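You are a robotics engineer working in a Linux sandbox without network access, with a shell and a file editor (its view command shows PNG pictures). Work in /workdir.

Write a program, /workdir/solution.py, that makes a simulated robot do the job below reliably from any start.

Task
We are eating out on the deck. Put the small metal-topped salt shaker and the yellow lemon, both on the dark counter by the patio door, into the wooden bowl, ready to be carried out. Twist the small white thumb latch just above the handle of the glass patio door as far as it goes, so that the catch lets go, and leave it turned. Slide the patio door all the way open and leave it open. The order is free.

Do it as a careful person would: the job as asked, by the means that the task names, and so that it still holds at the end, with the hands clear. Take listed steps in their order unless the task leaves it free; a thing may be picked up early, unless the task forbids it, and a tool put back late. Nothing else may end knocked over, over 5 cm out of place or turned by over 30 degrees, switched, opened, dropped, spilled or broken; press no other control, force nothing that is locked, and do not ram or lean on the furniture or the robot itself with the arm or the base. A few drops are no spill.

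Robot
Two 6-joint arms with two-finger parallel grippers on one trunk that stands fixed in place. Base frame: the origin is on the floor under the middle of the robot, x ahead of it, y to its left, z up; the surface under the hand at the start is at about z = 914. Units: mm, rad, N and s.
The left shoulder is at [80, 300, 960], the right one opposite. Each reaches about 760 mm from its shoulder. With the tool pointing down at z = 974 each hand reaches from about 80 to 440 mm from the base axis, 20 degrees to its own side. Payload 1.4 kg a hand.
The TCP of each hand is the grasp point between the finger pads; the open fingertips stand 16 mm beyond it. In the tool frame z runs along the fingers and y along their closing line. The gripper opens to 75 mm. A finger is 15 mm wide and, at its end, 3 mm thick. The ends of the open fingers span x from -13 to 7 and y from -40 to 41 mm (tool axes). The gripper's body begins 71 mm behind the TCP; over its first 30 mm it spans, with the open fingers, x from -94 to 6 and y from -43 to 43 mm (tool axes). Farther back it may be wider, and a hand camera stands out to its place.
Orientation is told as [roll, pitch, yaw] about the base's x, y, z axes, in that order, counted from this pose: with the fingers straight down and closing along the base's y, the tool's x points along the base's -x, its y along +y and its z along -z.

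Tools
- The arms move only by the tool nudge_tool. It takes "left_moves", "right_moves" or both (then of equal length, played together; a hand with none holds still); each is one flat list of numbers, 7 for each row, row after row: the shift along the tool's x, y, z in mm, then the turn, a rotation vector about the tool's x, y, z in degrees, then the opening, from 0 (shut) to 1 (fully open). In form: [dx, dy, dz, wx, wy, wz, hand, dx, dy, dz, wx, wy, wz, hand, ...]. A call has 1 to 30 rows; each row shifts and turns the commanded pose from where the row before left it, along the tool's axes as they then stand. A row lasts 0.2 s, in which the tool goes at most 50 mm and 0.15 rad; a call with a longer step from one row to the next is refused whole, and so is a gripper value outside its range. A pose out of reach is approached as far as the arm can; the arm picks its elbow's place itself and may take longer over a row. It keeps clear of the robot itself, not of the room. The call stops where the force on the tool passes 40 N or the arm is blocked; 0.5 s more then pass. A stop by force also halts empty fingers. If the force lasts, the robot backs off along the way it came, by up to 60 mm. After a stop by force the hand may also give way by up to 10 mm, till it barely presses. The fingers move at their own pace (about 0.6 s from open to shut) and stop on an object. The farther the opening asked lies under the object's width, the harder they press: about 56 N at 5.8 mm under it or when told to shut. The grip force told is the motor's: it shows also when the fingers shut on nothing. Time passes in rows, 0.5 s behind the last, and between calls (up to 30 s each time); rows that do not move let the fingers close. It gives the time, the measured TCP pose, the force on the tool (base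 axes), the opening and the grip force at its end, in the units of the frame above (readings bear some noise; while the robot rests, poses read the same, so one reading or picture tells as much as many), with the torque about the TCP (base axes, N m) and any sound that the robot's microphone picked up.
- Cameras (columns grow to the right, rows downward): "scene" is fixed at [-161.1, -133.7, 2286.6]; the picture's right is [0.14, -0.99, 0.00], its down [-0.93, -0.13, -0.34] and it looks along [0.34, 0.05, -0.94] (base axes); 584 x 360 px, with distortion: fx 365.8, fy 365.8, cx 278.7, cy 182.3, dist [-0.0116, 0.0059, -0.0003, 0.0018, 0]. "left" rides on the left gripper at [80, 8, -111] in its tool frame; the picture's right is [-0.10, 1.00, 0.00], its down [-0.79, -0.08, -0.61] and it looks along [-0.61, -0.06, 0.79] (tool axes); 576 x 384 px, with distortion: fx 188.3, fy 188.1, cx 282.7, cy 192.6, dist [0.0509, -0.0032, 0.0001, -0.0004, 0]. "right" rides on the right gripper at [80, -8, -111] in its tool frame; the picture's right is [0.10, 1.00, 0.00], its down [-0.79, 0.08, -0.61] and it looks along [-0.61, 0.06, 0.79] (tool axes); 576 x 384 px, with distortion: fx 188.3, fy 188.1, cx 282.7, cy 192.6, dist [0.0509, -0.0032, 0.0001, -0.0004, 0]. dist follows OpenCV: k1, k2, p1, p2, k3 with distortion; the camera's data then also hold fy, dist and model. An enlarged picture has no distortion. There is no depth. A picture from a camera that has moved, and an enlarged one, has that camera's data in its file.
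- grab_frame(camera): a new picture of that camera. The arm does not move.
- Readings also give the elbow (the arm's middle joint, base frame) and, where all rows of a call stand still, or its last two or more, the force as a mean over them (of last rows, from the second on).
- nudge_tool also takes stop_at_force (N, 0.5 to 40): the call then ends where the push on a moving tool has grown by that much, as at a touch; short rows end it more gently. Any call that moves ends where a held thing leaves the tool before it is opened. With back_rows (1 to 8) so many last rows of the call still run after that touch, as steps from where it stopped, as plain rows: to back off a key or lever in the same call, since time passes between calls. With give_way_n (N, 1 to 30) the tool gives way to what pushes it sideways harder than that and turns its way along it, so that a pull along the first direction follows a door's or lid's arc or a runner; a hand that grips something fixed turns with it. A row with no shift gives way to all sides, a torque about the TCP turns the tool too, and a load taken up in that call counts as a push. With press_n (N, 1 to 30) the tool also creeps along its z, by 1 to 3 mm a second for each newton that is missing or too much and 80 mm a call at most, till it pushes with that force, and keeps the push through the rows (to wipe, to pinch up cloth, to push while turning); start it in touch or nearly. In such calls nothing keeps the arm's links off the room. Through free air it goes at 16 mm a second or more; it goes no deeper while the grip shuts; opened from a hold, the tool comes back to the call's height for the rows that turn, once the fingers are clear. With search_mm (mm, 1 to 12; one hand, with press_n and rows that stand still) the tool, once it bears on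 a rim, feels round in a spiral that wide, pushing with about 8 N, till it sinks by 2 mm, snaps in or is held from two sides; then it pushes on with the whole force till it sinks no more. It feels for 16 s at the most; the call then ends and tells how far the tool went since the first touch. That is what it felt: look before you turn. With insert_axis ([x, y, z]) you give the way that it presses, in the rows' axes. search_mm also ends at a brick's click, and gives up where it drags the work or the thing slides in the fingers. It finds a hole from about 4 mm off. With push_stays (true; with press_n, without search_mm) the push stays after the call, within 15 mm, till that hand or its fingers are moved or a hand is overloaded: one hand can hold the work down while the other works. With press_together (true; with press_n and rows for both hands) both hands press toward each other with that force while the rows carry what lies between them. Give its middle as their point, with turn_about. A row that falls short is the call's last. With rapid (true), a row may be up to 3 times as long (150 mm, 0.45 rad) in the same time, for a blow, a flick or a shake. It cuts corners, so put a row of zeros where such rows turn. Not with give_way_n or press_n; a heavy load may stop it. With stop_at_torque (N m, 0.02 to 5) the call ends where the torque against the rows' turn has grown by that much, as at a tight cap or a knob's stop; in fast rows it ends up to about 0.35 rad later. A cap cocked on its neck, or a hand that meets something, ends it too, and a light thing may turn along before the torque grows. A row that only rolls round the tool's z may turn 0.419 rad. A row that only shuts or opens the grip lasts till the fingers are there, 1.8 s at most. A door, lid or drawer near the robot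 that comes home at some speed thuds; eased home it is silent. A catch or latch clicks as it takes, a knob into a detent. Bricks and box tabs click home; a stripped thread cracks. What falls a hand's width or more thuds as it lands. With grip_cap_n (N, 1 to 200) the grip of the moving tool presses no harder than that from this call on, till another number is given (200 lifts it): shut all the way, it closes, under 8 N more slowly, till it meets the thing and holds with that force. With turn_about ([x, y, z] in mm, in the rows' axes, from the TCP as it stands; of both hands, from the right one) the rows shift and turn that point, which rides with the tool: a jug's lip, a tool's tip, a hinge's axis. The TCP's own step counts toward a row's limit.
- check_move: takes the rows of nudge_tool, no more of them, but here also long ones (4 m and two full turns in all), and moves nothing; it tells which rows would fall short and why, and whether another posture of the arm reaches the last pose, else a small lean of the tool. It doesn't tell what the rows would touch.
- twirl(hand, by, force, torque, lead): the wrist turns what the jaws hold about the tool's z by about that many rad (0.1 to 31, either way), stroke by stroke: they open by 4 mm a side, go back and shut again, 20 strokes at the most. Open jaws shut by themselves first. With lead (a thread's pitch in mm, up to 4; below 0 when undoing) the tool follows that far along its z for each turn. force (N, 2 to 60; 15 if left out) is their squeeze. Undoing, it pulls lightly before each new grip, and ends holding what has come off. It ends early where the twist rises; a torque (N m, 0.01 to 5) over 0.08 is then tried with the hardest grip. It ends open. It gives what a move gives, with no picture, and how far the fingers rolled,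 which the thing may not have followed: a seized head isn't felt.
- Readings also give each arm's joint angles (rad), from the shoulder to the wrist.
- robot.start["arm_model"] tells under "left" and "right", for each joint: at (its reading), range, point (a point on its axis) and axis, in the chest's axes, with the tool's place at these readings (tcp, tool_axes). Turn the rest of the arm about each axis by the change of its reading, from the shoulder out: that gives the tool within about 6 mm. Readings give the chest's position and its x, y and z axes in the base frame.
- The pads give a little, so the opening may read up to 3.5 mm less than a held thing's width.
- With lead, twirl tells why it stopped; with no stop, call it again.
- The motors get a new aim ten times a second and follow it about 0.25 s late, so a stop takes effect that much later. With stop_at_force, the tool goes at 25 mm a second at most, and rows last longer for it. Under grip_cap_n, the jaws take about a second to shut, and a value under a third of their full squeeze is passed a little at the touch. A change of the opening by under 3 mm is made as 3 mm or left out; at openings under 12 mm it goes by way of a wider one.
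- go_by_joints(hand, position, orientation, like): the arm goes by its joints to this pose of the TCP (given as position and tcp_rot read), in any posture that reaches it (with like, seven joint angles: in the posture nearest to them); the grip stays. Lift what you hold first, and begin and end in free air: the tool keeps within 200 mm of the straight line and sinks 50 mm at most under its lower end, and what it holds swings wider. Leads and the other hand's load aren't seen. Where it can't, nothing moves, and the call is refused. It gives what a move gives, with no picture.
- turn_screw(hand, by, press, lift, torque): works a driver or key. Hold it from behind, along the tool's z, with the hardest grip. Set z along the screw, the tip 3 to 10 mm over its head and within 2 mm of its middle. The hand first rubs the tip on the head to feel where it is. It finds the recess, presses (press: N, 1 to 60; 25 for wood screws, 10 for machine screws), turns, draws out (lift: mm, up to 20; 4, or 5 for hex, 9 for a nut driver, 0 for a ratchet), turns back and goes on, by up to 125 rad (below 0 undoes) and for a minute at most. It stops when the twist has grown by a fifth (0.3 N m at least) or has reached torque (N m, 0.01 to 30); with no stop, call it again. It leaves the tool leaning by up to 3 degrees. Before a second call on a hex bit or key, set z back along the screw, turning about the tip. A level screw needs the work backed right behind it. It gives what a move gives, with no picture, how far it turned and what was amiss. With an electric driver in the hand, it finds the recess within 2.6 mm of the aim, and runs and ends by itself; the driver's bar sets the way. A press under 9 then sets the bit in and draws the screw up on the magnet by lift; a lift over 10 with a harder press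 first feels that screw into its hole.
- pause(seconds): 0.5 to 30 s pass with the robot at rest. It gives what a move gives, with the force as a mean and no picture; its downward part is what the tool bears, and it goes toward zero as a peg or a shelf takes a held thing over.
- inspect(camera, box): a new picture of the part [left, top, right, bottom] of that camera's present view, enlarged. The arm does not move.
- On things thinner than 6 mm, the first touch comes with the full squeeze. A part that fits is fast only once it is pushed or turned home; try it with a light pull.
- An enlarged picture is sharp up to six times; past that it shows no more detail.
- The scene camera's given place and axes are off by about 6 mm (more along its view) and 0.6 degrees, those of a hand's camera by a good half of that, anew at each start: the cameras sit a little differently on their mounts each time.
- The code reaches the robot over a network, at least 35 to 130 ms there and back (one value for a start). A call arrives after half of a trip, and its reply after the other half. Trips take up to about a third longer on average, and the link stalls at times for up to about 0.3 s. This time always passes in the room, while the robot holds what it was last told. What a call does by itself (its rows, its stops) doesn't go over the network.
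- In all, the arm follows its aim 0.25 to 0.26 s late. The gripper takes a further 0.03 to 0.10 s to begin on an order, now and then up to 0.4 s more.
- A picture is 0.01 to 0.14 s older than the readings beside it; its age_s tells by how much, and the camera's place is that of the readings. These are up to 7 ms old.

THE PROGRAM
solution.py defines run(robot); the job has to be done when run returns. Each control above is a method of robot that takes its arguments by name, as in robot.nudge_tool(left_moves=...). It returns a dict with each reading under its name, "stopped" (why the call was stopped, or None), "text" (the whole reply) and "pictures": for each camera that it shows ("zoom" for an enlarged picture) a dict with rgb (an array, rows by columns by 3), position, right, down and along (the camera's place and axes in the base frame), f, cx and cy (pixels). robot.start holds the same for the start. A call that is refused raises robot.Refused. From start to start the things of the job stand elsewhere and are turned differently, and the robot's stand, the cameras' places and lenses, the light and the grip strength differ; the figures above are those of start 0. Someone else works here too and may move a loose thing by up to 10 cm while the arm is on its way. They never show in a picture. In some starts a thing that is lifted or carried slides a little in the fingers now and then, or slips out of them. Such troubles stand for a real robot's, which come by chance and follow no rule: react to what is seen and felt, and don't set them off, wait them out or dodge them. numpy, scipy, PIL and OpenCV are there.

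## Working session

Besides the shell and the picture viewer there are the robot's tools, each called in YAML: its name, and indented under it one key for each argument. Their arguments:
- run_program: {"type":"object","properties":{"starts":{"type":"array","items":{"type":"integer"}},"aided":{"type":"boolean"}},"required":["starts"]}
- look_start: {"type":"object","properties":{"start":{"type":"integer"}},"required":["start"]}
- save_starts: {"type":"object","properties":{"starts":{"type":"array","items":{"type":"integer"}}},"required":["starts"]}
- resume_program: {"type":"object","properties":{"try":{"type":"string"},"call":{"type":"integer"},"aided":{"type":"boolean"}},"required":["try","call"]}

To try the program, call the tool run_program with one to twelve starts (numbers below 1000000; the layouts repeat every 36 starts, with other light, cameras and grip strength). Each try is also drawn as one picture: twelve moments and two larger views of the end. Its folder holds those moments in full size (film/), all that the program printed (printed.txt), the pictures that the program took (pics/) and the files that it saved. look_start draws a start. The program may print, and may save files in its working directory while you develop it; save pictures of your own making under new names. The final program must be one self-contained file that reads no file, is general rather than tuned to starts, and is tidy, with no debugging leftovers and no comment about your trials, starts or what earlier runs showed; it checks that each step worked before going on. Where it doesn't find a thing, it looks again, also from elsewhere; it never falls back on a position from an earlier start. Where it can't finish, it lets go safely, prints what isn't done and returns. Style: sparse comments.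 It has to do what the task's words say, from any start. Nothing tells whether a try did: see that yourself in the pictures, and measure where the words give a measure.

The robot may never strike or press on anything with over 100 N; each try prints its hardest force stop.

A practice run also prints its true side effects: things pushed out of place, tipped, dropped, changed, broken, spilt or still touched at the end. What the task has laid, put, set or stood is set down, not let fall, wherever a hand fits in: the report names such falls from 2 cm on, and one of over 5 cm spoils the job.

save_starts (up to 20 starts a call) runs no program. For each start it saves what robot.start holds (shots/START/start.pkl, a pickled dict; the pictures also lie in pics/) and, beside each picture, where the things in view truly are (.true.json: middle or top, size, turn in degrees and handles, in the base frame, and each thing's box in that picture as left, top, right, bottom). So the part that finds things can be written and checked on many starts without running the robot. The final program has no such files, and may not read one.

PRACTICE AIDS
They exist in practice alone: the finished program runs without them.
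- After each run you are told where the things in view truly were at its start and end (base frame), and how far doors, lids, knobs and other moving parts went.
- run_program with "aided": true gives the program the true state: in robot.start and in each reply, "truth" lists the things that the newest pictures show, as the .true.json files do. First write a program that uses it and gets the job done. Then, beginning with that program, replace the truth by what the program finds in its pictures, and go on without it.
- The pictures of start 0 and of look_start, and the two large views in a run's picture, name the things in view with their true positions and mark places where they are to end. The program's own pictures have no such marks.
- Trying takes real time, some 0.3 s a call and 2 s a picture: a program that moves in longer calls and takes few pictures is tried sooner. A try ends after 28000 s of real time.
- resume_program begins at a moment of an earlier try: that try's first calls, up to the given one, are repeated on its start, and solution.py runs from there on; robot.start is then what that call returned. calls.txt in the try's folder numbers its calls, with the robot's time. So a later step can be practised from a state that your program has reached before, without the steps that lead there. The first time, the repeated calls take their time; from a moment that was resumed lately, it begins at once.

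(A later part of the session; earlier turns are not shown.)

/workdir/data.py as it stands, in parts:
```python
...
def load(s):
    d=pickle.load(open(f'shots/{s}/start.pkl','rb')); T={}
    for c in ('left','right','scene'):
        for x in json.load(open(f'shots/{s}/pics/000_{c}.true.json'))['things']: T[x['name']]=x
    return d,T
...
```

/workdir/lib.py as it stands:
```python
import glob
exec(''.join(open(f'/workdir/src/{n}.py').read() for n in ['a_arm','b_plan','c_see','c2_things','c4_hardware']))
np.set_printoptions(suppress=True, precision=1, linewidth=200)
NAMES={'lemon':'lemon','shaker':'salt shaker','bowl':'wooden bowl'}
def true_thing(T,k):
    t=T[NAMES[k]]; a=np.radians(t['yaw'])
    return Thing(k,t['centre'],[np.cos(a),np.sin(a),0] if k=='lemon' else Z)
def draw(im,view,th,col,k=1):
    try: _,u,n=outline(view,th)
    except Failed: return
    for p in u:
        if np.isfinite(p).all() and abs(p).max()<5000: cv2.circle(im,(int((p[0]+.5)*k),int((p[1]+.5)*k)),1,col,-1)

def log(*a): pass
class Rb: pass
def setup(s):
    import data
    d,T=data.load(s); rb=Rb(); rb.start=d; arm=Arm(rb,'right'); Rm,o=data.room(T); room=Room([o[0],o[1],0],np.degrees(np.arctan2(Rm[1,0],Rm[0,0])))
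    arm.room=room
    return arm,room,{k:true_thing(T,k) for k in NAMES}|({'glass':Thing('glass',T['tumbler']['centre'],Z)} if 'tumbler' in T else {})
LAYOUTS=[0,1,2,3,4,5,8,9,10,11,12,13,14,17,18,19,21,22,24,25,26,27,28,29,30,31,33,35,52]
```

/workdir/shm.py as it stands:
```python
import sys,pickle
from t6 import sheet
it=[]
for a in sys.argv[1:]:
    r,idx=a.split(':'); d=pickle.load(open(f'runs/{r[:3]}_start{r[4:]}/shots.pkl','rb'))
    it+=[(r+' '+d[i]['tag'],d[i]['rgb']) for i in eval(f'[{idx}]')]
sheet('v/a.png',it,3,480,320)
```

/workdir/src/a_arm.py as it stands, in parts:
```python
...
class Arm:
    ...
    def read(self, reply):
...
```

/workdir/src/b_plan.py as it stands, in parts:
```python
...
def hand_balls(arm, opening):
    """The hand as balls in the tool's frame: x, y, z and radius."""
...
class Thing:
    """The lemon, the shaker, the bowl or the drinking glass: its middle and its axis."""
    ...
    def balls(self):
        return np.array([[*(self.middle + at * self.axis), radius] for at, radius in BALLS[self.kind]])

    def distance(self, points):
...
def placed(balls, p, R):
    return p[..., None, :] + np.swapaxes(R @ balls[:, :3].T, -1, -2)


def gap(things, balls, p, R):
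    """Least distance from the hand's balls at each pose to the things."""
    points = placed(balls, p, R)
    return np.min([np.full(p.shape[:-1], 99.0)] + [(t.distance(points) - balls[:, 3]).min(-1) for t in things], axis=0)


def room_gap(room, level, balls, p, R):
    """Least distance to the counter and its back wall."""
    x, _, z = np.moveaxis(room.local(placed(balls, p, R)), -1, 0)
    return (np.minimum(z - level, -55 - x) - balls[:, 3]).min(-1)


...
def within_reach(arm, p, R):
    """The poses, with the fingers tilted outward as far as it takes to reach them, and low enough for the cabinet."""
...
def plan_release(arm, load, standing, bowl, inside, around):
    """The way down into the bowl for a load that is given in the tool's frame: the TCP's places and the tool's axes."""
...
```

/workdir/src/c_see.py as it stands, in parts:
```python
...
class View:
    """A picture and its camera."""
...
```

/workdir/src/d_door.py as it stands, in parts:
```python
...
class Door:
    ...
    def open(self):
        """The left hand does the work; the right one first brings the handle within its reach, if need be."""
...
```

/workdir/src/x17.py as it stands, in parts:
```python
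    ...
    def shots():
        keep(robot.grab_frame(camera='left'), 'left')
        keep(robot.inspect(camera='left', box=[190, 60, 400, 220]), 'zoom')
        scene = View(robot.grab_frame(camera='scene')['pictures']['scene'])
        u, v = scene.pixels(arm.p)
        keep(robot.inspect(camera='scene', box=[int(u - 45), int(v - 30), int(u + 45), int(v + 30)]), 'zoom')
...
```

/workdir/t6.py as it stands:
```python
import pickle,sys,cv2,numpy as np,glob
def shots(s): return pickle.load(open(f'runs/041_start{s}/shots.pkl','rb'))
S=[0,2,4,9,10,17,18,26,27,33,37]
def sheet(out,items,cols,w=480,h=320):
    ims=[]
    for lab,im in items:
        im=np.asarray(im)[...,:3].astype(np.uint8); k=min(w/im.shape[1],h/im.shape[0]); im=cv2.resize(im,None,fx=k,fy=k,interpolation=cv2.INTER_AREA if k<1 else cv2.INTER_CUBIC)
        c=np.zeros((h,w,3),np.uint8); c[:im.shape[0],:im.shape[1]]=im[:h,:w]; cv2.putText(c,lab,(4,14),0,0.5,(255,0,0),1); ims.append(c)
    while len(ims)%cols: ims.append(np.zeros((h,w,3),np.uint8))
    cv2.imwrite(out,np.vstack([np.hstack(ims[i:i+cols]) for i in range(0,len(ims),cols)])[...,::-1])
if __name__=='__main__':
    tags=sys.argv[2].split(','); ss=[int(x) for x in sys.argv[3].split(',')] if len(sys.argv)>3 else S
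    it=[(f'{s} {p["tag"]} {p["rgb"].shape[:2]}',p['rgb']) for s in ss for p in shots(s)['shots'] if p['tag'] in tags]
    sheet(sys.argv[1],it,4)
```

run_program:
  starts: [1010,2018,2041,2019,2033,2034,2035,2037,2038,2040,2025,2016]

```text
start 1010: the program ran to its end; ended at 658 s after 422 calls; force stops 33, the hardest at 56 N; side effects: none; picture: runs/060_start1010/film.png
truly, at the start (base frame, mm): salt shaker middle [431.0, -607.0, 958.0], turned -53.0 degrees; wooden bowl middle [187.0, -656.0, 970.0], turned 88.0 degrees; lemon middle [476.0, -781.0, 942.0], turned 85.0 degrees; patio door latch middle [721.0, -152.0, 1132.0], turned to -0.0 degrees (shut 0.0, open 50.0); patio door middle [748.0, 247.0, 993.0], slid to 0.0 (shut 0.0, open 740.0)
truly, at the end (base frame, mm): salt shaker middle [210.0, -652.0, 966.0], turned -36.0 degrees; wooden bowl middle [187.0, -656.0, 970.0], turned 88.0 degrees; lemon middle [162.0, -648.0, 952.0], turned 102.0 degrees; patio door latch middle [721.0, 585.0, 1141.0], turned to 49.9 degrees (shut 0.0, open 50.0); patio door middle [748.0, 987.0, 993.0], slid to 740.0 (shut 0.0, open 740.0)
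truly, parts that move: patio door latch turns from 0 (shut) to 50 (open) degrees: -0 at the start, -0 to 50 on the way, 49.9 at the end; patio door slides from 0 (shut) to 740 (open) mm: 0 at the start, 0 to 740 on the way, 740 at the end; top counter drawer slides from 0 (shut) to 400 (open) mm: 0 at the start, 0 to 0 on the way, 0 at the end; fan wall switch turns from -6 (shut) to 6 (open) degrees: 6 at the start, 6 to 6 on the way, 6 at the end; counter light switch turns from -6 (shut) to 6 (open) degrees: 6 at the start, 6 to 6 on the way, 6 at the end
t 658.2 stops 93

start 2018: the program ran to its end; ended at 615 s after 397 calls; force stops 37, the hardest at 62 N; side effects: none; picture: runs/060_start2018/film.png
truly, at the start (base frame, mm): salt shaker middle [431.0, -607.0, 958.0], turned -53.0 degrees; wooden bowl middle [187.0, -656.0, 970.0], turned 88.0 degrees; lemon middle [476.0, -781.0, 942.0], turned 85.0 degrees; patio door latch middle [721.0, -152.0, 1132.0], turned to -0.0 degrees (shut 0.0, open 50.0); patio door middle [748.0, 247.0, 993.0], slid to 0.0 (shut 0.0, open 740.0)
truly, at the end (base frame, mm): salt shaker middle [208.0, -652.0, 968.0], turned -35.0 degrees; wooden bowl middle [187.0, -656.0, 970.0], turned 88.0 degrees; lemon middle [163.0, -648.0, 952.0], turned 99.0 degrees; patio door latch middle [721.0, 585.0, 1141.0], turned to 49.9 degrees (shut 0.0, open 50.0); patio door middle [748.0, 987.0, 993.0], slid to 740.0 (shut 0.0, open 740.0)
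truly, parts that move: patio door latch turns from 0 (shut) to 50 (open) degrees: -0 at the start, -0 to 50 on the way, 49.9 at the end; patio door slides from 0 (shut) to 740 (open) mm: 0 at the start, 0 to 740 on the way, 740 at the end; top counter drawer slides from 0 (shut) to 400 (open) mm: 0 at the start, 0 to 0 on the way, 0 at the end; fan wall switch turns from -6 (shut) to 6 (open) degrees: 6 at the start, 6 to 6 on the way, 6 at the end; counter light switch turns from -6 (shut) to 6 (open) degrees: 6 at the start, 6 to 6 on the way, 6 at the end; middle counter drawer slides from 0 (shut) to 400 (open) mm: 0 at the start, 0 to 0 on the way, 0 at the end
t 614.5 stops 87

start 2041: the program ran to its end; ended at 477 s after 313 calls; force stops 17, the hardest at 50 N; side effects: none; picture: runs/060_start2041/film.png
truly, at the start (base frame, mm): salt shaker middle [433.0, -620.0, 958.0], turned 40.0 degrees; wooden bowl middle [214.0, -648.0, 970.0], turned 137.0 degrees; lemon middle [424.0, -756.0, 942.0], turned -155.0 degrees; patio door latch middle [721.0, -152.0, 1132.0], turned to -0.0 degrees (shut 0.0, open 50.0); patio door middle [748.0, 247.0, 993.0], slid to 0.0 (shut 0.0, open 740.0)
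truly, at the end (base frame, mm): salt shaker middle [236.0, -655.0, 966.0], turned 73.0 degrees; wooden bowl middle [214.0, -648.0, 970.0], turned 137.0 degrees; lemon middle [192.0, -640.0, 951.0], turned -114.0 degrees; patio door latch middle [721.0, 585.0, 1141.0], turned to 49.8 degrees (shut 0.0, open 50.0); patio door middle [748.0, 987.0, 993.0], slid to 740.0 (shut 0.0, open 740.0); tumbler middle [400.0, -867.0, 960.0], turned -90.0 degrees
truly, parts that move: patio door latch turns from 0 (shut) to 50 (open) degrees: -0 at the start, -0 to 50 on the way, 49.8 at the end; patio door slides from 0 (shut) to 740 (open) mm: 0 at the start, 0 to 740 on the way, 740 at the end; top counter drawer slides from 0 (shut) to 400 (open) mm: 0 at the start, 0 to 0 on the way, 0 at the end; fan wall switch turns from -6 (shut) to 6 (open) degrees: 6 at the start, 6 to 6 on the way, 6 at the end; counter light switch turns from -6 (shut) to 6 (open) degrees: 6 at the start, 6 to 6 on the way, 6 at the end; middle counter drawer slides from 0 (shut) to 400 (open) mm: 0 at the start, 0 to 0 on the way, 0 at the end
t 477.0 stops 54

start 2019: the program ran to its end; ended at 539 s after 348 calls; force stops 3, the hardest at 40 N; side effects: none; picture: runs/060_start2019/film.png
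truly, at the start (base frame, mm): salt shaker middle [462.0, -584.0, 958.0], turned 118.0 degrees; wooden bowl middle [205.0, -695.0, 970.0], turned -174.0 degrees; lemon middle [485.0, -776.0, 942.0], turned 66.0 degrees; patio door latch middle [721.0, -152.0, 1132.0], turned to -0.0 degrees (shut 0.0, open 50.0); patio door middle [748.0, 247.0, 993.0], slid to 0.0 (shut 0.0, open 740.0); tumbler middle [345.0, -900.0, 960.0], turned -90.0 degrees; top counter drawer middle [303.0, -877.0, 802.0], slid to 0.0 (shut 0.0, open 400.0)
truly, at the end (base frame, mm): salt shaker middle [224.0, -707.0, 966.0], turned 94.0 degrees; wooden bowl middle [205.0, -695.0, 970.0], turned -175.0 degrees; lemon middle [190.0, -675.0, 952.0], turned 71.0 degrees; patio door latch middle [721.0, 585.0, 1141.0], turned to 49.9 degrees (shut 0.0, open 50.0); patio door middle [748.0, 987.0, 993.0], slid to 740.0 (shut 0.0, open 740.0)
truly, parts that move: patio door latch turns from 0 (shut) to 50 (open) degrees: -0 at the start, -0 to 50 on the way, 49.9 at the end; patio door slides from 0 (shut) to 740 (open) mm: 0 at the start, 0 to 740 on the way, 740 at the end; top counter drawer slides from 0 (shut) to 400 (open) mm: 0 at the start, 0 to 0 on the way, 0 at the end; fan wall switch turns from -6 (shut) to 6 (open) degrees: 6 at the start, 6 to 6 on the way, 6 at the end; counter light switch turns from -6 (shut) to 6 (open) degrees: 6 at the start, 6 to 6 on the way, 6 at the end; middle counter drawer slides from 0 (shut) to 400 (open) mm: 0 at the start, 0 to 0 on the way, 0 at the end
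t 538.8 stops 58

start 2033: the program ran to its end; ended at 307 s after 216 calls; force stops 7, the hardest at 54 N; side effects: none; picture: runs/060_start2033/film.png
truly, at the start (base frame, mm): salt shaker middle [601.0, -99.0, 958.0], turned 49.0 degrees; wooden bowl middle [515.0, -315.0, 970.0], turned -28.0 degrees; lemon middle [723.0, -201.0, 942.0], turned -114.0 degrees; patio door latch middle [546.0, 402.0, 1132.0], turned to -0.0 degrees (shut 0.0, open 50.0); patio door middle [283.0, 704.0, 993.0], slid to 0.0 (shut 0.0, open 740.0)
truly, at the end (base frame, mm): salt shaker middle [532.0, -334.0, 966.0], turned -12.0 degrees; wooden bowl middle [520.0, -314.0, 970.0], turned -35.0 degrees; lemon middle [499.0, -298.0, 950.0], turned -139.0 degrees; patio door latch middle [25.0, 923.0, 1141.0], turned to 49.9 degrees (shut 0.0, open 50.0); patio door middle [-240.0, 1227.0, 993.0], slid to 740.0 (shut 0.0, open 740.0)
truly, parts that move: patio door latch turns from 0 (shut) to 50 (open) degrees: -0 at the start, -0 to 50 on the way, 49.9 at the end; patio door slides from 0 (shut) to 740 (open) mm: 0 at the start, 0 to 740 on the way, 740 at the end; top counter drawer slides from 0 (shut) to 400 (open) mm: 0 at the start, 0 to 0 on the way, 0 at the end; fan wall switch turns from -6 (shut) to 6 (open) degrees: 6 at the start, 6 to 6 on the way, 6 at the end; counter light switch turns from -6 (shut) to 6 (open) degrees: 6 at the start, 6 to 6 on the way, 6 at the end; middle counter drawer slides from 0 (shut) to 400 (open) mm: 0 at the start, 0 to 0 on the way, 0 at the end
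t 307.0 stops 7

start 2034: the program ran to its end; ended at 465 s after 296 calls; force stops 3, the hardest at 48 N; side effects: none; picture: runs/060_start2034/film.png
truly, at the start (base frame, mm): salt shaker middle [414.0, -639.0, 958.0], turned 75.0 degrees; wooden bowl middle [218.0, -684.0, 970.0], turned 40.0 degrees; lemon middle [466.0, -733.0, 942.0], turned -138.0 degrees; patio door latch middle [671.0, -102.0, 1132.0], turned to -0.0 degrees (shut 0.0, open 50.0); patio door middle [698.0, 297.0, 993.0], slid to 0.0 (shut 0.0, open 740.0); top counter drawer middle [253.0, -827.0, 802.0], slid to 0.0 (shut 0.0, open 400.0); tumbler middle [350.0, -904.0, 960.0], turned -90.0 degrees
truly, at the end (base frame, mm): salt shaker middle [244.0, -689.0, 966.0], turned 123.0 degrees; wooden bowl middle [221.0, -685.0, 970.0], turned 42.0 degrees; lemon middle [198.0, -686.0, 951.0], turned -98.0 degrees; patio door latch middle [671.0, 635.0, 1141.0], turned to 49.9 degrees (shut 0.0, open 50.0); patio door middle [698.0, 1037.0, 993.0], slid to 740.0 (shut 0.0, open 740.0)
truly, parts that move: patio door latch turns from 0 (shut) to 50 (open) degrees: -0 at the start, -0 to 50 on the way, 49.9 at the end; patio door slides from 0 (shut) to 740 (open) mm: 0 at the start, 0 to 740 on the way, 740 at the end; top counter drawer slides from 0 (shut) to 400 (open) mm: 0 at the start, 0 to 0 on the way, 0 at the end; fan wall switch turns from -6 (shut) to 6 (open) degrees: 6 at the start, 6 to 6 on the way, 6 at the end; counter light switch turns from -6 (shut) to 6 (open) degrees: 6 at the start, 6 to 6 on the way, 6 at the end; middle counter drawer slides from 0 (shut) to 400 (open) mm: 0 at the start, 0 to 0 on the way, 0 at the end
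t 465.3 stops 49

start 2035: the program ran to its end; ended at 559 s after 373 calls; force stops 10, the hardest at 52 N; side effects: none; picture: runs/060_start2035/film.png
truly, at the start (base frame, mm): salt shaker middle [454.0, -647.0, 958.0], turned 84.0 degrees; wooden bowl middle [239.0, -687.0, 970.0], turned -106.0 degrees; lemon middle [486.0, -745.0, 942.0], turned 83.0 degrees; patio door latch middle [721.0, -152.0, 1132.0], turned to -0.0 degrees (shut 0.0, open 50.0); patio door middle [748.0, 247.0, 993.0], slid to 0.0 (shut 0.0, open 740.0); top counter drawer middle [303.0, -877.0, 802.0], slid to 0.0 (shut 0.0, open 400.0)
truly, at the end (base frame, mm): salt shaker middle [261.0, -693.0, 966.0], turned 62.0 degrees; wooden bowl middle [239.0, -687.0, 970.0], turned -107.0 degrees; lemon middle [219.0, -672.0, 952.0], turned 80.0 degrees; patio door latch middle [721.0, 585.0, 1141.0], turned to 49.9 degrees (shut 0.0, open 50.0); patio door middle [748.0, 987.0, 993.0], slid to 740.0 (shut 0.0, open 740.0)
truly, parts that move: patio door latch turns from 0 (shut) to 50 (open) degrees: -0 at the start, -0 to 50 on the way, 49.9 at the end; patio door slides from 0 (shut) to 740 (open) mm: 0 at the start, 0 to 740 on the way, 740 at the end; top counter drawer slides from 0 (shut) to 400 (open) mm: 0 at the start, 0 to 0 on the way, 0 at the end; fan wall switch turns from -6 (shut) to 6 (open) degrees: 6 at the start, 6 to 6 on the way, 6 at the end; counter light switch turns from -6 (shut) to 6 (open) degrees: 6 at the start, 6 to 6 on the way, 6 at the end; middle counter drawer slides from 0 (shut) to 400 (open) mm: 0 at the start, 0 to 0 on the way, 0 at the end
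t 558.7 stops 55

start 2037: the program ran to its end; ended at 420 s after 282 calls; force stops 5, the hardest at 42 N; side effects: none; picture: runs/060_start2037/film.png
truly, at the start (base frame, mm): salt shaker middle [360.0, -679.0, 958.0], turned 16.0 degrees; wooden bowl middle [212.0, -696.0, 970.0], turned 170.0 degrees; lemon middle [417.0, -794.0, 942.0], turned -35.0 degrees; patio door latch middle [671.0, -152.0, 1132.0], turned to -0.0 degrees (shut 0.0, open 50.0); patio door middle [698.0, 247.0, 993.0], slid to 0.0 (shut 0.0, open 740.0); top counter drawer middle [253.0, -877.0, 802.0], slid to 0.0 (shut 0.0, open 400.0)
truly, at the end (base frame, mm): salt shaker middle [193.0, -706.0, 966.0], turned -12.0 degrees; wooden bowl middle [213.0, -696.0, 970.0], turned 171.0 degrees; lemon middle [236.0, -688.0, 950.0], turned -66.0 degrees; patio door latch middle [671.0, 585.0, 1141.0], turned to 49.8 degrees (shut 0.0, open 50.0); patio door middle [698.0, 987.0, 993.0], slid to 740.0 (shut 0.0, open 740.0)
truly, parts that move: patio door latch turns from 0 (shut) to 50 (open) degrees: -0 at the start, -0 to 50 on the way, 49.8 at the end; patio door slides from 0 (shut) to 740 (open) mm: 0 at the start, 0 to 740 on the way, 740 at the end; top counter drawer slides from 0 (shut) to 400 (open) mm: 0 at the start, 0 to 0 on the way, 0 at the end; fan wall switch turns from -6 (shut) to 6 (open) degrees: 6 at the start, 6 to 6 on the way, 6 at the end; counter light switch turns from -6 (shut) to 6 (open) degrees: 6 at the start, 6 to 6 on the way, 6 at the end
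t 420.3 stops 22

start 2038: the program ran to its end; ended at 779 s after 501 calls; force stops 16, the hardest at 53 N; side effects: wooden bowl tipped; wooden bowl was pushed out of place; picture: runs/060_start2038/film.png
truly, at the start (base frame, mm): salt shaker middle [499.0, -573.0, 958.0], turned 122.0 degrees; wooden bowl middle [258.0, -612.0, 970.0], turned 53.0 degrees; lemon middle [460.0, -780.0, 942.0], turned -124.0 degrees; patio door latch middle [721.0, -152.0, 1132.0], turned to -0.0 degrees (shut 0.0, open 50.0); patio door middle [748.0, 247.0, 993.0], slid to 0.0 (shut 0.0, open 740.0); top counter drawer middle [303.0, -877.0, 802.0], slid to 0.0 (shut 0.0, open 400.0); tumbler middle [400.0, -949.0, 960.0], turned -90.0 degrees
truly, at the end (base frame, mm): salt shaker middle [251.0, -636.0, 964.0], turned -99.0 degrees; wooden bowl middle [207.0, -655.0, 981.0], turned 76.0 degrees; lemon middle [213.0, -653.0, 946.0], turned -72.0 degrees; patio door latch middle [721.0, 585.0, 1141.0], turned to 49.9 degrees (shut 0.0, open 50.0); patio door middle [748.0, 987.0, 993.0], slid to 740.0 (shut 0.0, open 740.0)
truly, parts that move: patio door latch turns from 0 (shut) to 50 (open) degrees: -0 at the start, -0 to 50 on the way, 49.9 at the end; patio door slides from 0 (shut) to 740 (open) mm: 0 at the start, 0 to 740 on the way, 740 at the end; top counter drawer slides from 0 (shut) to 400 (open) mm: 0 at the start, 0 to 0 on the way, 0 at the end; fan wall switch turns from -6 (shut) to 6 (open) degrees: 6 at the start, 6 to 6 on the way, 6 at the end; counter light switch turns from -6 (shut) to 6 (open) degrees: 6 at the start, 6 to 6 on the way, 6 at the end; middle counter drawer slides from 0 (shut) to 400 (open) mm: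 0 at the start, 0 to 0 on the way, 0 at the end
Trying again: the shaker slipped from the fingers.
Trying again: the bowl is not where it was.
Trying again: the bowl is nowhere to be seen.
Trying again: the bowl is nowhere to be seen.
Trying again: the bowl is nowhere to be seen.
Trying again: the bowl is nowhere to be seen.
Trying again: the bowl is nowhere to be seen.
Trying again: the bowl is nowhere to be seen.
Trying again: the bowl is nowhere to be seen.
Trying again: the bowl is nowhere to be seen.
Trying again: the bowl is nowhere to be seen.
The lemon and the shaker are not both in the bowl: every attempt went wrong.
t 779.0 stops 54

start 2040: the program ran to its end; ended at 678 s after 431 calls; force stops 11, the hardest at 48 N; side effects: none; picture: runs/060_start2040/film.png
truly, at the start (base frame, mm): salt shaker middle [443.0, -581.0, 958.0], turned 180.0 degrees; wooden bowl middle [248.0, -665.0, 970.0], turned -92.0 degrees; lemon middle [454.0, -730.0, 942.0], turned -18.0 degrees; patio door latch middle [671.0, -102.0, 1132.0], turned to -0.0 degrees (shut 0.0, open 50.0); patio door middle [698.0, 297.0, 993.0], slid to 0.0 (shut 0.0, open 740.0); top counter drawer middle [253.0, -827.0, 802.0], slid to 0.0 (shut 0.0, open 400.0); tumbler middle [308.0, -850.0, 960.0], turned -90.0 degrees
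truly, at the end (base frame, mm): salt shaker middle [237.0, -685.0, 968.0], turned 72.0 degrees; wooden bowl middle [248.0, -665.0, 970.0], turned -92.0 degrees; lemon middle [264.0, -647.0, 950.0], turned -40.0 degrees; patio door latch middle [671.0, 635.0, 1141.0], turned to 49.9 degrees (shut 0.0, open 50.0); patio door middle [698.0, 1037.0, 993.0], slid to 740.0 (shut 0.0, open 740.0); tumbler middle [308.0, -850.0, 960.0], turned -90.0 degrees
truly, parts that move: patio door latch turns from 0 (shut) to 50 (open) degrees: -0 at the start, -0 to 50 on the way, 49.9 at the end; patio door slides from 0 (shut) to 740 (open) mm: 0 at the start, 0 to 740 on the way, 740 at the end; top counter drawer slides from 0 (shut) to 400 (open) mm: 0 at the start, 0 to 0 on the way, 0 at the end; fan wall switch turns from -6 (shut) to 6 (open) degrees: 6 at the start, 6 to 6 on the way, 6 at the end; counter light switch turns from -6 (shut) to 6 (open) degrees: 6 at the start, 6 to 6 on the way, 6 at the end; middle counter drawer slides from 0 (shut) to 400 (open) mm: 0 at the start, 0 to 0 on the way, 0 at the end
Trying again: the shaker slipped from the fingers.
t 677.6 stops 88

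start 2025: the program ran to its end; ended at 370 s after 258 calls; force stops 6, the hardest at 44 N; side effects: none; picture: runs/060_start2025/film.png
truly, at the start (base frame, mm): salt shaker middle [405.0, -635.0, 958.0], turned 87.0 degrees; wooden bowl middle [185.0, -666.0, 970.0], turned -115.0 degrees; lemon middle [438.0, -712.0, 942.0], turned 14.0 degrees; patio door latch middle [671.0, -152.0, 1132.0], turned to -0.0 degrees (shut 0.0, open 50.0); patio door middle [698.0, 247.0, 993.0], slid to 0.0 (shut 0.0, open 740.0)
truly, at the end (base frame, mm): salt shaker middle [200.0, -679.0, 968.0], turned 122.0 degrees; wooden bowl middle [183.0, -668.0, 970.0], turned -111.0 degrees; lemon middle [160.0, -656.0, 950.0], turned -103.0 degrees; patio door latch middle [671.0, 585.0, 1141.0], turned to 49.9 degrees (shut 0.0, open 50.0); patio door middle [698.0, 987.0, 993.0], slid to 740.0 (shut 0.0, open 740.0)
truly, parts that move: patio door latch turns from 0 (shut) to 50 (open) degrees: -0 at the start, -0 to 50 on the way, 49.9 at the end; patio door slides from 0 (shut) to 740 (open) mm: 0 at the start, 0 to 740 on the way, 740 at the end; top counter drawer slides from 0 (shut) to 400 (open) mm: 0 at the start, 0 to 0 on the way, 0 at the end; fan wall switch turns from -6 (shut) to 6 (open) degrees: 6 at the start, 6 to 6 on the way, 6 at the end; counter light switch turns from -6 (shut) to 6 (open) degrees: 6 at the start, 6 to 6 on the way, 6 at the end
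t 370.1 stops 20

start 2016: the program ran to its end; ended at 451 s after 301 calls; force stops 5, the hardest at 40 N; side effects: none; picture: runs/060_start2016/film.png
truly, at the start (base frame, mm): salt shaker middle [359.0, -577.0, 958.0], turned -38.0 degrees; wooden bowl middle [131.0, -691.0, 970.0], turned 84.0 degrees; lemon middle [406.0, -753.0, 942.0], turned -28.0 degrees; patio door latch middle [621.0, -102.0, 1132.0], turned to -0.0 degrees (shut 0.0, open 50.0); patio door middle [648.0, 297.0, 993.0], slid to 0.0 (shut 0.0, open 740.0); tumbler middle [300.0, -818.0, 960.0], turned -90.0 degrees; top counter drawer middle [203.0, -827.0, 802.0], slid to 0.0 (shut 0.0, open 400.0)
truly, at the end (base frame, mm): salt shaker middle [106.0, -682.0, 967.0], turned -149.0 degrees; wooden bowl middle [131.0, -691.0, 970.0], turned 84.0 degrees; lemon middle [153.0, -695.0, 950.0], turned -93.0 degrees; patio door latch middle [621.0, 635.0, 1141.0], turned to 49.9 degrees (shut 0.0, open 50.0); patio door middle [648.0, 1037.0, 993.0], slid to 740.0 (shut 0.0, open 740.0); tumbler middle [300.0, -818.0, 960.0], turned -90.0 degrees; fan wall switch middle [583.0, -796.0, 1092.0], turned to 6.0 degrees (shut -6.0, open 6.0); cookbook middle [405.0, -766.0, 1468.0], turned -91.0 degrees
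truly, parts that move: patio door latch turns from 0 (shut) to 50 (open) degrees: -0 at the start, -0 to 50 on the way, 49.9 at the end; patio door slides from 0 (shut) to 740 (open) mm: 0 at the start, 0 to 740 on the way, 740 at the end; top counter drawer slides from 0 (shut) to 400 (open) mm: 0 at the start, 0 to 0 on the way, 0 at the end; counter light switch turns from -6 (shut) to 6 (open) degrees: 6 at the start, 6 to 6 on the way, 6 at the end; fan wall switch turns from -6 (shut) to 6 (open) degrees: 6 at the start, 6 to 6 on the way, 6 at the end; middle counter drawer slides from 0 (shut) to 400 (open) mm: 0 at the start, 0 to 0 on the way, 0 at the end
Trying again: the shaker slipped from the fingers.
Trying again: the shaker slipped from the fingers.
t 450.8 stops 50
```

```bash
cd /workdir; cp solution.py sol_060.py; grep -v settle runs/060_start2038/log.txt | sed -n '14,100p' | cut -c1-170; for s in 2040 2016; do echo == $s; grep -B3 -A1 "TROUBLE" runs/060_start$s/log.txt | cut -c1-200; done
```

```text
   19    also bowl [ 272.8 -600.4  962.1] 0.61 [ 3.6 -5.   0. ]
   19    also shaker [ 512.6 -556.6  950.6] 0.58 [3.1 0.4 0. ]
   19 plan lemon [ 462.5 -760.7  931.9] 3.4
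   22 pic 4 right
   22 sight lemon [ 466.8 -771.2  938.7] [0.4 0.9 0. ] 0.96 [ 4.7 -8.1  3.6]
   22 plan lemon [ 467.1 -764.8  937.2] 4.0
   25 pic 5 right
   25 sight lemon [ 465.  -776.6  938.1] [0.4 0.9 0. ] 0.94 [-1.7 -9.4 -2.3]
   30 gripped 58.2 [-5.9 -1.2 -0.8] [-0.1  0.3  1. ]
   37 pic 6 right
   37 glance bowl [ 268.4 -594.9  962.6] [0. 0. 1.] 0.85 [-3.7  7.3 -3.8]
   37    also shaker [ 507.3 -556.4  951.1] 0.79 [-5.   7.5 -0. ]
   42 pic 7 right
   42 sight bowl [ 268.3 -601.8  966. ] [0. 0. 1.] 0.74 [-0.1 -6.9  3.4]
   49 down [-0.1  2.2 -0.4] [-0.6  0.6  1.1] 56.0
   56 pic 8 right
   56 top [7.2 1.9 3.3] 0.94
   56 in bowl lemon 4699
   56    lies [ -6.3  -2.5 -19.1] [0.3 0.9 0. ]
   56 in bowl shaker 0
   60 pic 9 right
   60 glance shaker [ 493.6 -554.   955.6] [0. 0. 1.] 0.89 [-13.6   9.2   0.9]
   60    also bowl [ 260.2 -590.   967.1] 0.36 [-8.1 11.7 -0. ]
   60 plan shaker [ 490.6 -552.3  964.5] 0.0
   62 pic 10 right
   62 sight shaker [ 498.5 -559.8  952.3] [0. 0. 1.] 0.75 [ 4.9 -5.8 -3.2]
   62 plan shaker [ 495.1 -557.8  961.7] 0.0
   65 pic 11 right
   65 sight shaker [ 503.2 -566.2  947.6] [0. 0. 1.] 0.72 [ 5.2 -6.6 -5.2]
   74 gripped 38.4 [-2.2  0.5  6.4] [-7.8  5.5  0. ]
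   77 STOP right stopped in row 7 (right hand): the held thing left the tool; the commanded pose is now the
   77 TROUBLE the shaker slipped from the fingers
   83 pic 12 zoom
   83 overlook 10 [('bowl', array([ 251., -615.,  970.]), array([0., 0., 1.]), np.float64(0.96)), ('shaker', array([ 532., -631.,  934.]), array([ 0.5, -0.8,  0. ]), np.f
   87 pic 13 right
   87 glance bowl [ 269.5 -595.9  964.1] [0. 0. 1.] 0.98 [18.6 18.6 -5.5]
   87    also shaker [ 549.3 -610.4  928.6] 0.85 [-1.  2. -0.]
   90 pic 14 right
   90 top [ 5.6 -4.1  3.7] 0.96
   90 in bowl lemon 4623
   90    lies [ -6.3  -2.7 -19.1] [0.3 0.9 0. ]
   90 in bowl shaker 0
   95 pic 15 right
   95 glance shaker [ 546.6 -612.6  915.5] [ 0.5 -0.9  0. ] 0.86 [ -2.8  -2.2 -13.1]
   95    also bowl [ 269.5 -595.9  951. ] 0.00 [0. 0. 0.]
   95 plan shaker [ 542.5 -606.5  918.8] 1.8
   97 pic 16 right
   97 sight shaker [ 549.3 -625.2  923. ] [ 0.5 -0.9  0. ] 0.71 [  2.8 -12.6   7.6]
   97 plan shaker [ 545.  -618.5  926.1] 1.7
  100 pic 17 right
  100 sight shaker [ 543.7 -624.5  929.4] [ 0.5 -0.9  0. ] 0.61 [-5.4  0.4  6.1]
  109 gripped 37.9 [-7.3  0.8  5.1] [-0.5  0.5  0.5]
  115 pic 18 right
  115 glance bowl [ 268.4 -595.8  962.9] [0. 0. 1.] 0.82 [ 1.4 12.4 -1.8]
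  121 pic 19 right
  121 sight bowl [ 262.2 -610.6  966.7] [0. 0. 1.] 0.76 [ -6.2 -14.8   3.8]
  129 down [ -8.8   2.6 -16.2] [ 7.2 -1.9  3.9] 37.4
  139 pic 20 right
  139 top [0. 0. 0.] 0.00
  139 TROUBLE the bowl is not where it was
  147 pic 21 zoom
  147 overlook 10 [('bowl', array([ 211., -641.,  969.]), array([0., 0., 1.]), np.float64(0.64)), ('shaker', array([ 250., -661.,  934.]), array([ 0.3, -0.9,  0. ]), np.f
  151 pic 22 zoom
  151 overlook -100 [('bowl', array([ 211., -641.,  969.]), array([0., 0., 1.]), np.float64(0.64)), ('shaker', array([ 250., -661.,  934.]), array([ 0.3, -0.9,  0. ]), np
  157 pic 23 zoom
  157 overlook 35 [('bowl', array([ 211., -641.,  969.]), array([0., 0., 1.]), np.float64(0.64)), ('shaker', array([ 250., -661.,  934.]), array([ 0.4, -0.9,  0. ]), np.f
  161 pic 24 right
  161 glance bowl [ 211.4 -641.1  969.5] [0. 0. 1.] 0.00 [0. 0. 0.]
  164 pic 25 right
  164 glance bowl [ 471.5 -606.   969.5] [0. 0. 1.] 0.00 [0. 0. 0.]
  166 pic 26 right
  166 glance bowl [ 472.1 -776.   969.5] [0. 0. 1.] 0.00 [0. 0. 0.]
  167 pic 27 right
  167 glance bowl [ 180.4 -669.3  997.3] [0. 0. 1.] 0.37 [-61.8 137.5  27.8]
  169 pic 28 right
  169 glance bowl [ 241.6 -636.8  969.5] [0. 0. 1.] 0.00 [0. 0. 0.]
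  169 TROUBLE the bowl is nowhere to be seen
  175 pic 29 zoom
  175 overlook 10 [('bowl', array([ 211., -641.,  969.]), array([0., 0., 1.]), np.float64(0.63)), ('shaker', array([ 258., -658.,  934.]), array([ 0.6, -0.8,  0. ]), np.f
  180 pic 30 zoom
  180 overlook -100 [('bowl', array([ 211., -641.,  969.]), array([0., 0., 1.]), np.float64(0.64)), ('shaker', array([ 235., -625.,  934.]), array([-0.5,  0.9,  0. ]), np
  185 pic 31 zoom
  185 overlook 35 [('bowl', array([ 211., -641.,  969.]), array([0., 0., 1.]), np.float64(0.64)), ('shaker', array([ 235., -625.,  934.]), array([-0.5,  0.9,  0. ]), np.f
  190 pic 32 right
  190 glance bowl [ 211.3 -641.1  969.5] [0. 0. 1.] 0.00 [0. 0. 0.]
  192 pic 33 right
  192 glance bowl [ 471.5 -606.   969.5] [0. 0. 1.] 0.00 [0. 0. 0.]
== 2040
   69   settle [ 0.4 -0.2 -0.7] [ 4. 18. -3. -3. -4.  5.] [ 0.  1.  2. -5. -3.  4.]
   74 gripped 37.4 [-1.3  0.   7.7] [ 2.8 -2.4  3.7]
   76 STOP right stopped in row 5 (right hand): the held thing left the tool; the commanded pose is now the
   76 TROUBLE the shaker slipped from the fingers
   85 pic 12 zoom
== 2016
   63   settle [-1.2 -0.4 -1.6] [-0.  6.  3. -3. -4.  3.] [ 2.  4.  2. -0. -6.  4.]
   67 gripped 37.2 [0.2 0.2 7.5] [-1.2  1.6 -0.5]
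   69 STOP right stopped in row 5 (right hand): the held thing left the tool; the commanded pose is now the
   69 TROUBLE the shaker slipped from the fingers
   76 pic 12 zoom
--
   94   settle [-1.   0.1 -1.6] [-1.  7. -0. -2. -3.  3.] [ 2.  4.  2. -2. -4.  3.]
   97 gripped 37.2 [0.7 0.6 8.8] [ 1.9 -1.   0.9]
   99 STOP right stopped in row 5 (right hand): the held thing left the tool; the commanded pose is now the
   99 TROUBLE the shaker slipped from the fingers
  106 pic 18 zoom
```

View /workdir/runs/060_start2038/film.png

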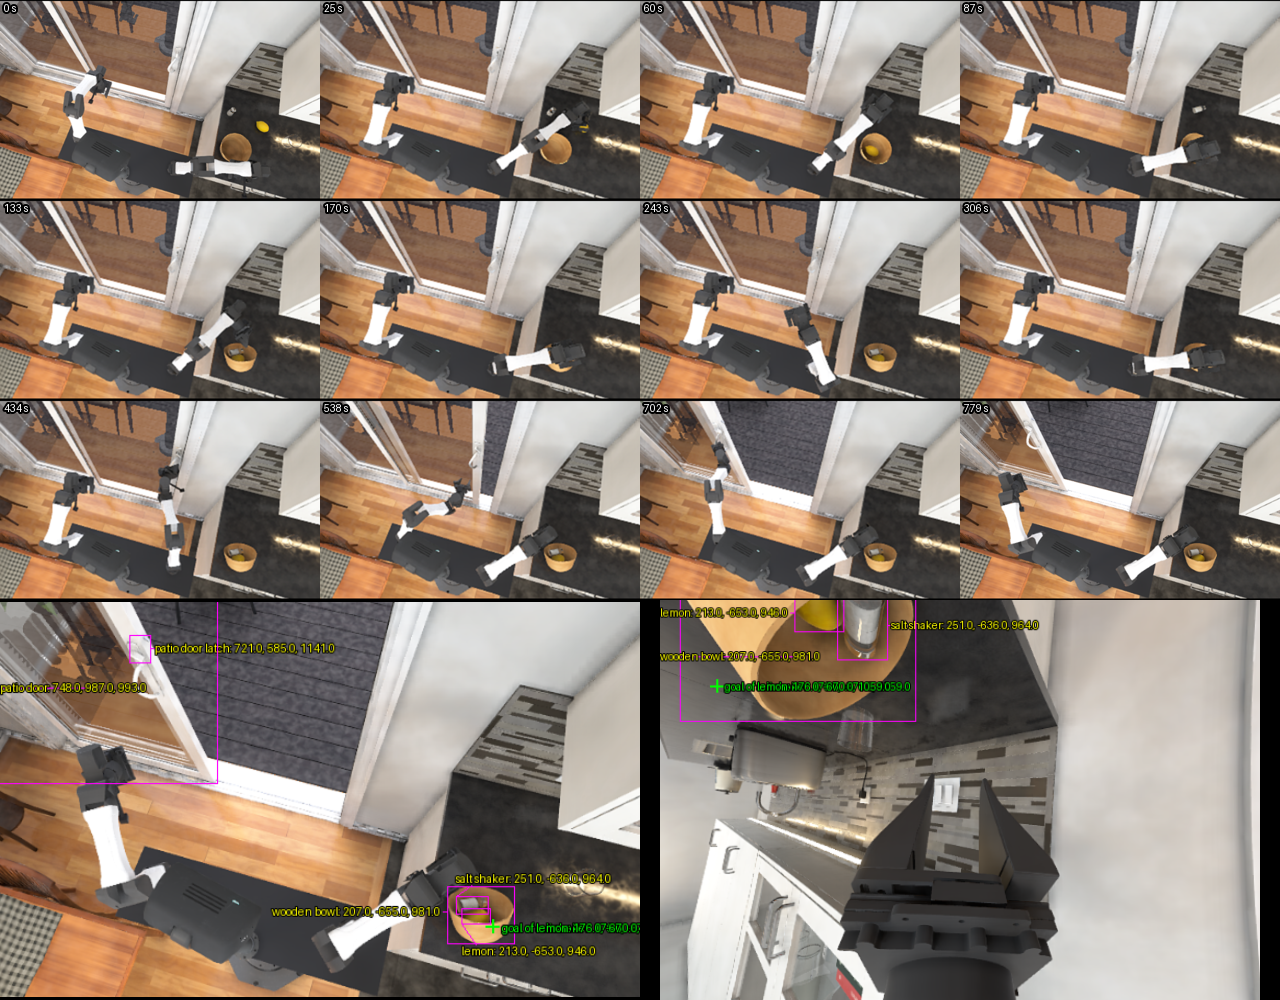

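```bash
cd /workdir && grep -n -A22 "pic 18 right" runs/060_start2038/log.txt | cut -c1-170; grep -n -A20 "pic 26 right" runs/057_start172/log.txt | cut -c1-150; awk '$2>118 && $2<141' runs/060_start2038/calls.txt | tr '\n' ';'; python3 shm.py 060_2038:14,17,18,19,20,21
```

```text
91:  115 pic 18 right
92-  115 glance bowl [ 268.4 -595.8  962.9] [0. 0. 1.] 0.82 [ 1.4 12.4 -1.8]
93-  120   settle [-1.4 -2.5 -1.6] [  2.   1.  -4.   4. -13.  -0.] [ -3.  16. -11.  14.   6.   5.]
94-  121   settle [ 1.   2.2 -0.5] [  0.  13. -12.  14.  -9.   3.] [-3. -7.  1. -5. -3. -1.]
95-  121 pic 19 right
96-  121 sight bowl [ 262.2 -610.6  966.7] [0. 0. 1.] 0.76 [ -6.2 -14.8   3.8]
97-  123   settle [-11.2 -23.5 -12.8] [-1.  3. -5.  5. -6.  1.] [-15.  37.  41. -24.  43.  13.]
98-  125   settle [-17.6 -47.  -19.1] [ -8.  20.  18. -10.  19.   7.] [-29.  71.  46. -31. 116.  38.]
99-  126   settle [-28.8 -46.  -25.1] [-19.  46.  32. -20.  67.  22.] [-39.  88.  54.  -0. 107.  35.]
100-  127   settle [11.4 11.  12.5] [-29.  50.  43. -10.  87.  29.] [ 18. -29. -28. -11. -17. -14.]
101-  128   settle [10.4 10.7 11.3] [-16.  30.  24. -18.  75.  19.] [ 15. -29. -24. -11. -18. -14.]
102-  129 down [ -8.8   2.6 -16.2] [ 7.2 -1.9  3.9] 37.4
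103-  139 pic 20 right
104-  139 top [0. 0. 0.] 0.00
105-  139 TROUBLE the bowl is not where it was
106-  147 pic 21 zoom
107-  147 overlook 10 [('bowl', array([ 211., -641.,  969.]), array([0., 0., 1.]), np.float64(0.64)), ('shaker', array([ 250., -661.,  934.]), array([ 0.3, -0.9,  0. ]), 
108-  151 pic 22 zoom
109-  151 overlook -100 [('bowl', array([ 211., -641.,  969.]), array([0., 0., 1.]), np.float64(0.64)), ('shaker', array([ 250., -661.,  934.]), array([ 0.3, -0.9,  0. ])
110-  157 pic 23 zoom
111-  157 overlook 35 [('bowl', array([ 211., -641.,  969.]), array([0., 0., 1.]), np.float64(0.64)), ('shaker', array([ 250., -661.,  934.]), array([ 0.4, -0.9,  0. ]), 
112-  161 pic 24 right
113-  161 glance bowl [ 211.4 -641.1  969.5] [0. 0. 1.] 0.00 [0. 0. 0.]
114:  155 pic 26 right
115-  155 glance bowl [ 113.5 -704.3  978.3] [0. 0. 1.] 0.87 [ 9.2 -8.9  6.7]
116-  159   settle [ 1.2  0.4 -0.5] [ 2.  1. -4. -2. -6.  5.] [-1.  3. -4. -2.  0. -3.]
117-  159 pic 27 right
118-  159 sight bowl [ 114.3 -708.   980.2] [0. 0. 1.] 0.81 [ 0.8 -3.7  1.9]
119-  160   settle [-2.5  0.4 -4.3] [ 1.  2. -4. -2. -3.  1.] [ -2.  -3.  24. -11.  -3.  -7.]
120-  162   settle [-0.7  1.5  1.3] [-1. -1. 10. -7. -3. -3.] [-2. -8.  7. -2.  4. -2.]
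121-  163   settle [-1.5 -4.1 -5.6] [-1. -4.  9. -4.  1. -3.] [-4. 20. -8.  4. 13.  4.]
122-  164   settle [ -3.8  -7.3 -12.4] [-3.  8.  0. -0.  7.  0.] [-2. 28. 12. -7. 13.  3.]
123-  165   settle [ -4.1  -7.  -11.7] [-4. 28.  9. -5. 16.  3.] [  0.  17.  26. -16.  10.   2.]
124-  166 down [-1.1 -1.5 12.4] [ 1.4 -1.4 10.9] 38.6
125-  174 pic 28 right
126-  174 top [0.5 0.7 5.4] 0.95
127-  174 in bowl lemon 5029
128-  174    lies [ 21.   18.5 -19. ] [-0.6  0.8  0. ]
129-  174 in bowl shaker 4007
130-  174    lies [-16.3  -9.5  -3.5] [0. 0. 1.]
131-  185 pic 29 right
132-  185 leaf right [-12.5 -25.   -4.2] [-2.99, 0.0, 0.85]
133-  188   settle [ 5.7 -2.6 -3. ] [-2.  3.  3. -3.  0. -3.] [  1.   9. -23.   3.   5.   0.]
134-  188   settle [-2.1 -0.3 -0. ] [ -1.   9. -14.  -1.   4.  -2.] [ 1.  3.  2.  1. -4.  0.]
76 118.7 s nudge_tool;77 120.1 s nudge_tool;78 121.4 s nudge_tool;79 121.5 s grab_frame;80 123.2 s nudge_tool;81 125.0 s nudge_tool;82 126.4 s nudge_tool;83 127.4 s nudge_tool;84 128.4 s nudge_tool;85 129.4 s nudge_tool;86 131.0 s nudge_tool;87 133.3 s nudge_tool;88 134.8 s nudge_tool;89 138.6 s nudge_tool;90 138.7 s grab_frame;91 139.6 s go_by_joints;92 140.8 s nudge_tool;
```

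View /workdir/v/a.png

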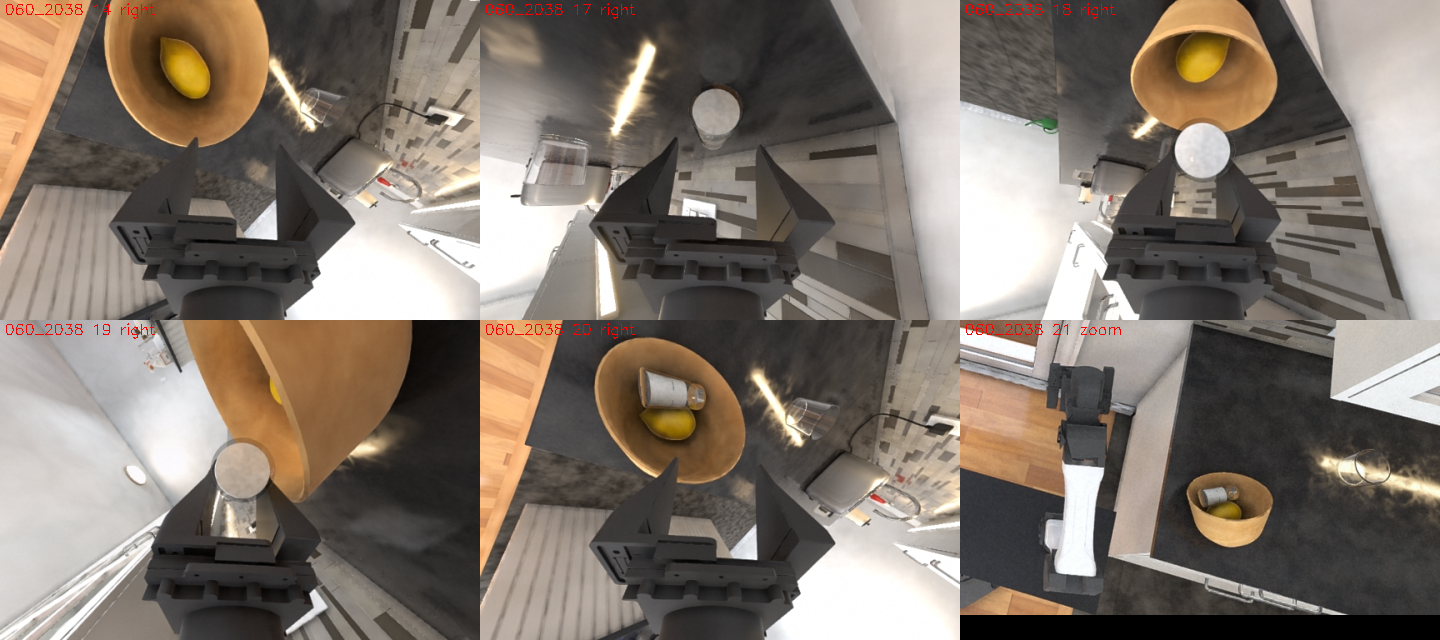

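```bash
cd /workdir && cat > t40.py <<'EOF'
from lib import *
import pickle
exec(open('src/c3_counter.py').read())
arm,room,things=setup(22)
S=pickle.load(open('runs/060_start2038/shots.pkl','rb'))
CAM=np.array([[0.10,1,0],[-0.79,0.08,-0.61],[-0.61,0.06,0.79]]); u,_,vt=np.linalg.svd(CAM); CAM=u@vt
def pose(i):
    v=View(S[i]); R=v.axes.T@CAM; return v.position-R@[80,-8,-111],R
p,R=pose(17); load=Thing('shaker',[-7.3,0,5.1],R.T@np.array([0.47,-0.88,0])); print('load axis',load.axis, 'tilt',np.degrees(np.arccos(-R[2,2])))
p,R=pose(19); print('release',p,R.round(2).tolist(),'tilt',np.degrees(np.arccos(-R[2,2])),'load slope',np.degrees(np.arcsin((R@load.axis)[2])))
bowl=Thing('bowl',[268.4,-595.8,962.9],Z); inside=[Thing('lemon',bowl.middle+[-6.3,-2.7,-19.1],[0.3,0.95,0])]; arm.opening=37.9
places,R=plan_release(arm,load,False,bowl,inside,[things['glass']])
print(places-bowl.middle,R.round(2).tolist(),np.degrees(np.arccos(-R[2,2])),'slope',np.degrees(np.arcsin((R@load.axis)[2])))
hb=hand_balls(arm,47.9)
for pl in [places[0]+45*Z,*places]:
    pp,RR=within_reach(arm,pl,R); d=bowl.distance(placed(hb,pp,RR))-hb[:,3]; print(pl-bowl.middle,d.min().round(),hb[d.argmin()],'load',gap([bowl],load.balls(),pp,RR).round(),gap(inside,load.balls(),pp,RR).round(),np.degrees(np.arccos(-RR[2,2])).round(), 'counter', room_gap(room,907,hb,pp,RR).round())
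EOF
python3 t40.py
```

```text
load axis [-0.76 -0.07  0.65] tilt 40.45861997707131
release [ 302.07 -598.   1052.98] [[-0.66, 0.59, -0.46], [0.58, 0.01, -0.82], [-0.48, -0.81, -0.35]] tilt 69.54555676987765 load slope 11.06253593967721
[[33.67 -2.96 47.37]
 [33.67 -2.96 23.37]
 [33.67 -2.96  7.37]
 [33.67 -2.96 -2.63]] [[-0.73, 0.42, -0.54], [0.66, 0.22, -0.72], [-0.19, -0.88, -0.44]] 63.99999999999998 slope -4.578890052280504
[33.67 -2.96 92.37] 14.0 [  5.    41.88 -43.     1.  ] load 34.0 66.0 70.0 counter 119.0
[33.67 -2.96 47.37] -2.0 [  5.    41.88 -43.     1.  ] load 6.0 28.0 66.0 counter 72.0
[33.67 -2.96 23.37] -4.0 [-29.    24.95 -15.     1.  ] load -1.0 9.0 65.0 counter 48.0
[33.67 -2.96  7.37] -4.0 [-14.5   34.32 -15.     1.  ] load -5.0 -2.0 64.0 counter 32.0
[33.67 -2.96 -2.63] -3.0 [ -4. -33. -81.  10.] load -8.0 -8.0 64.0 counter 22.0
```

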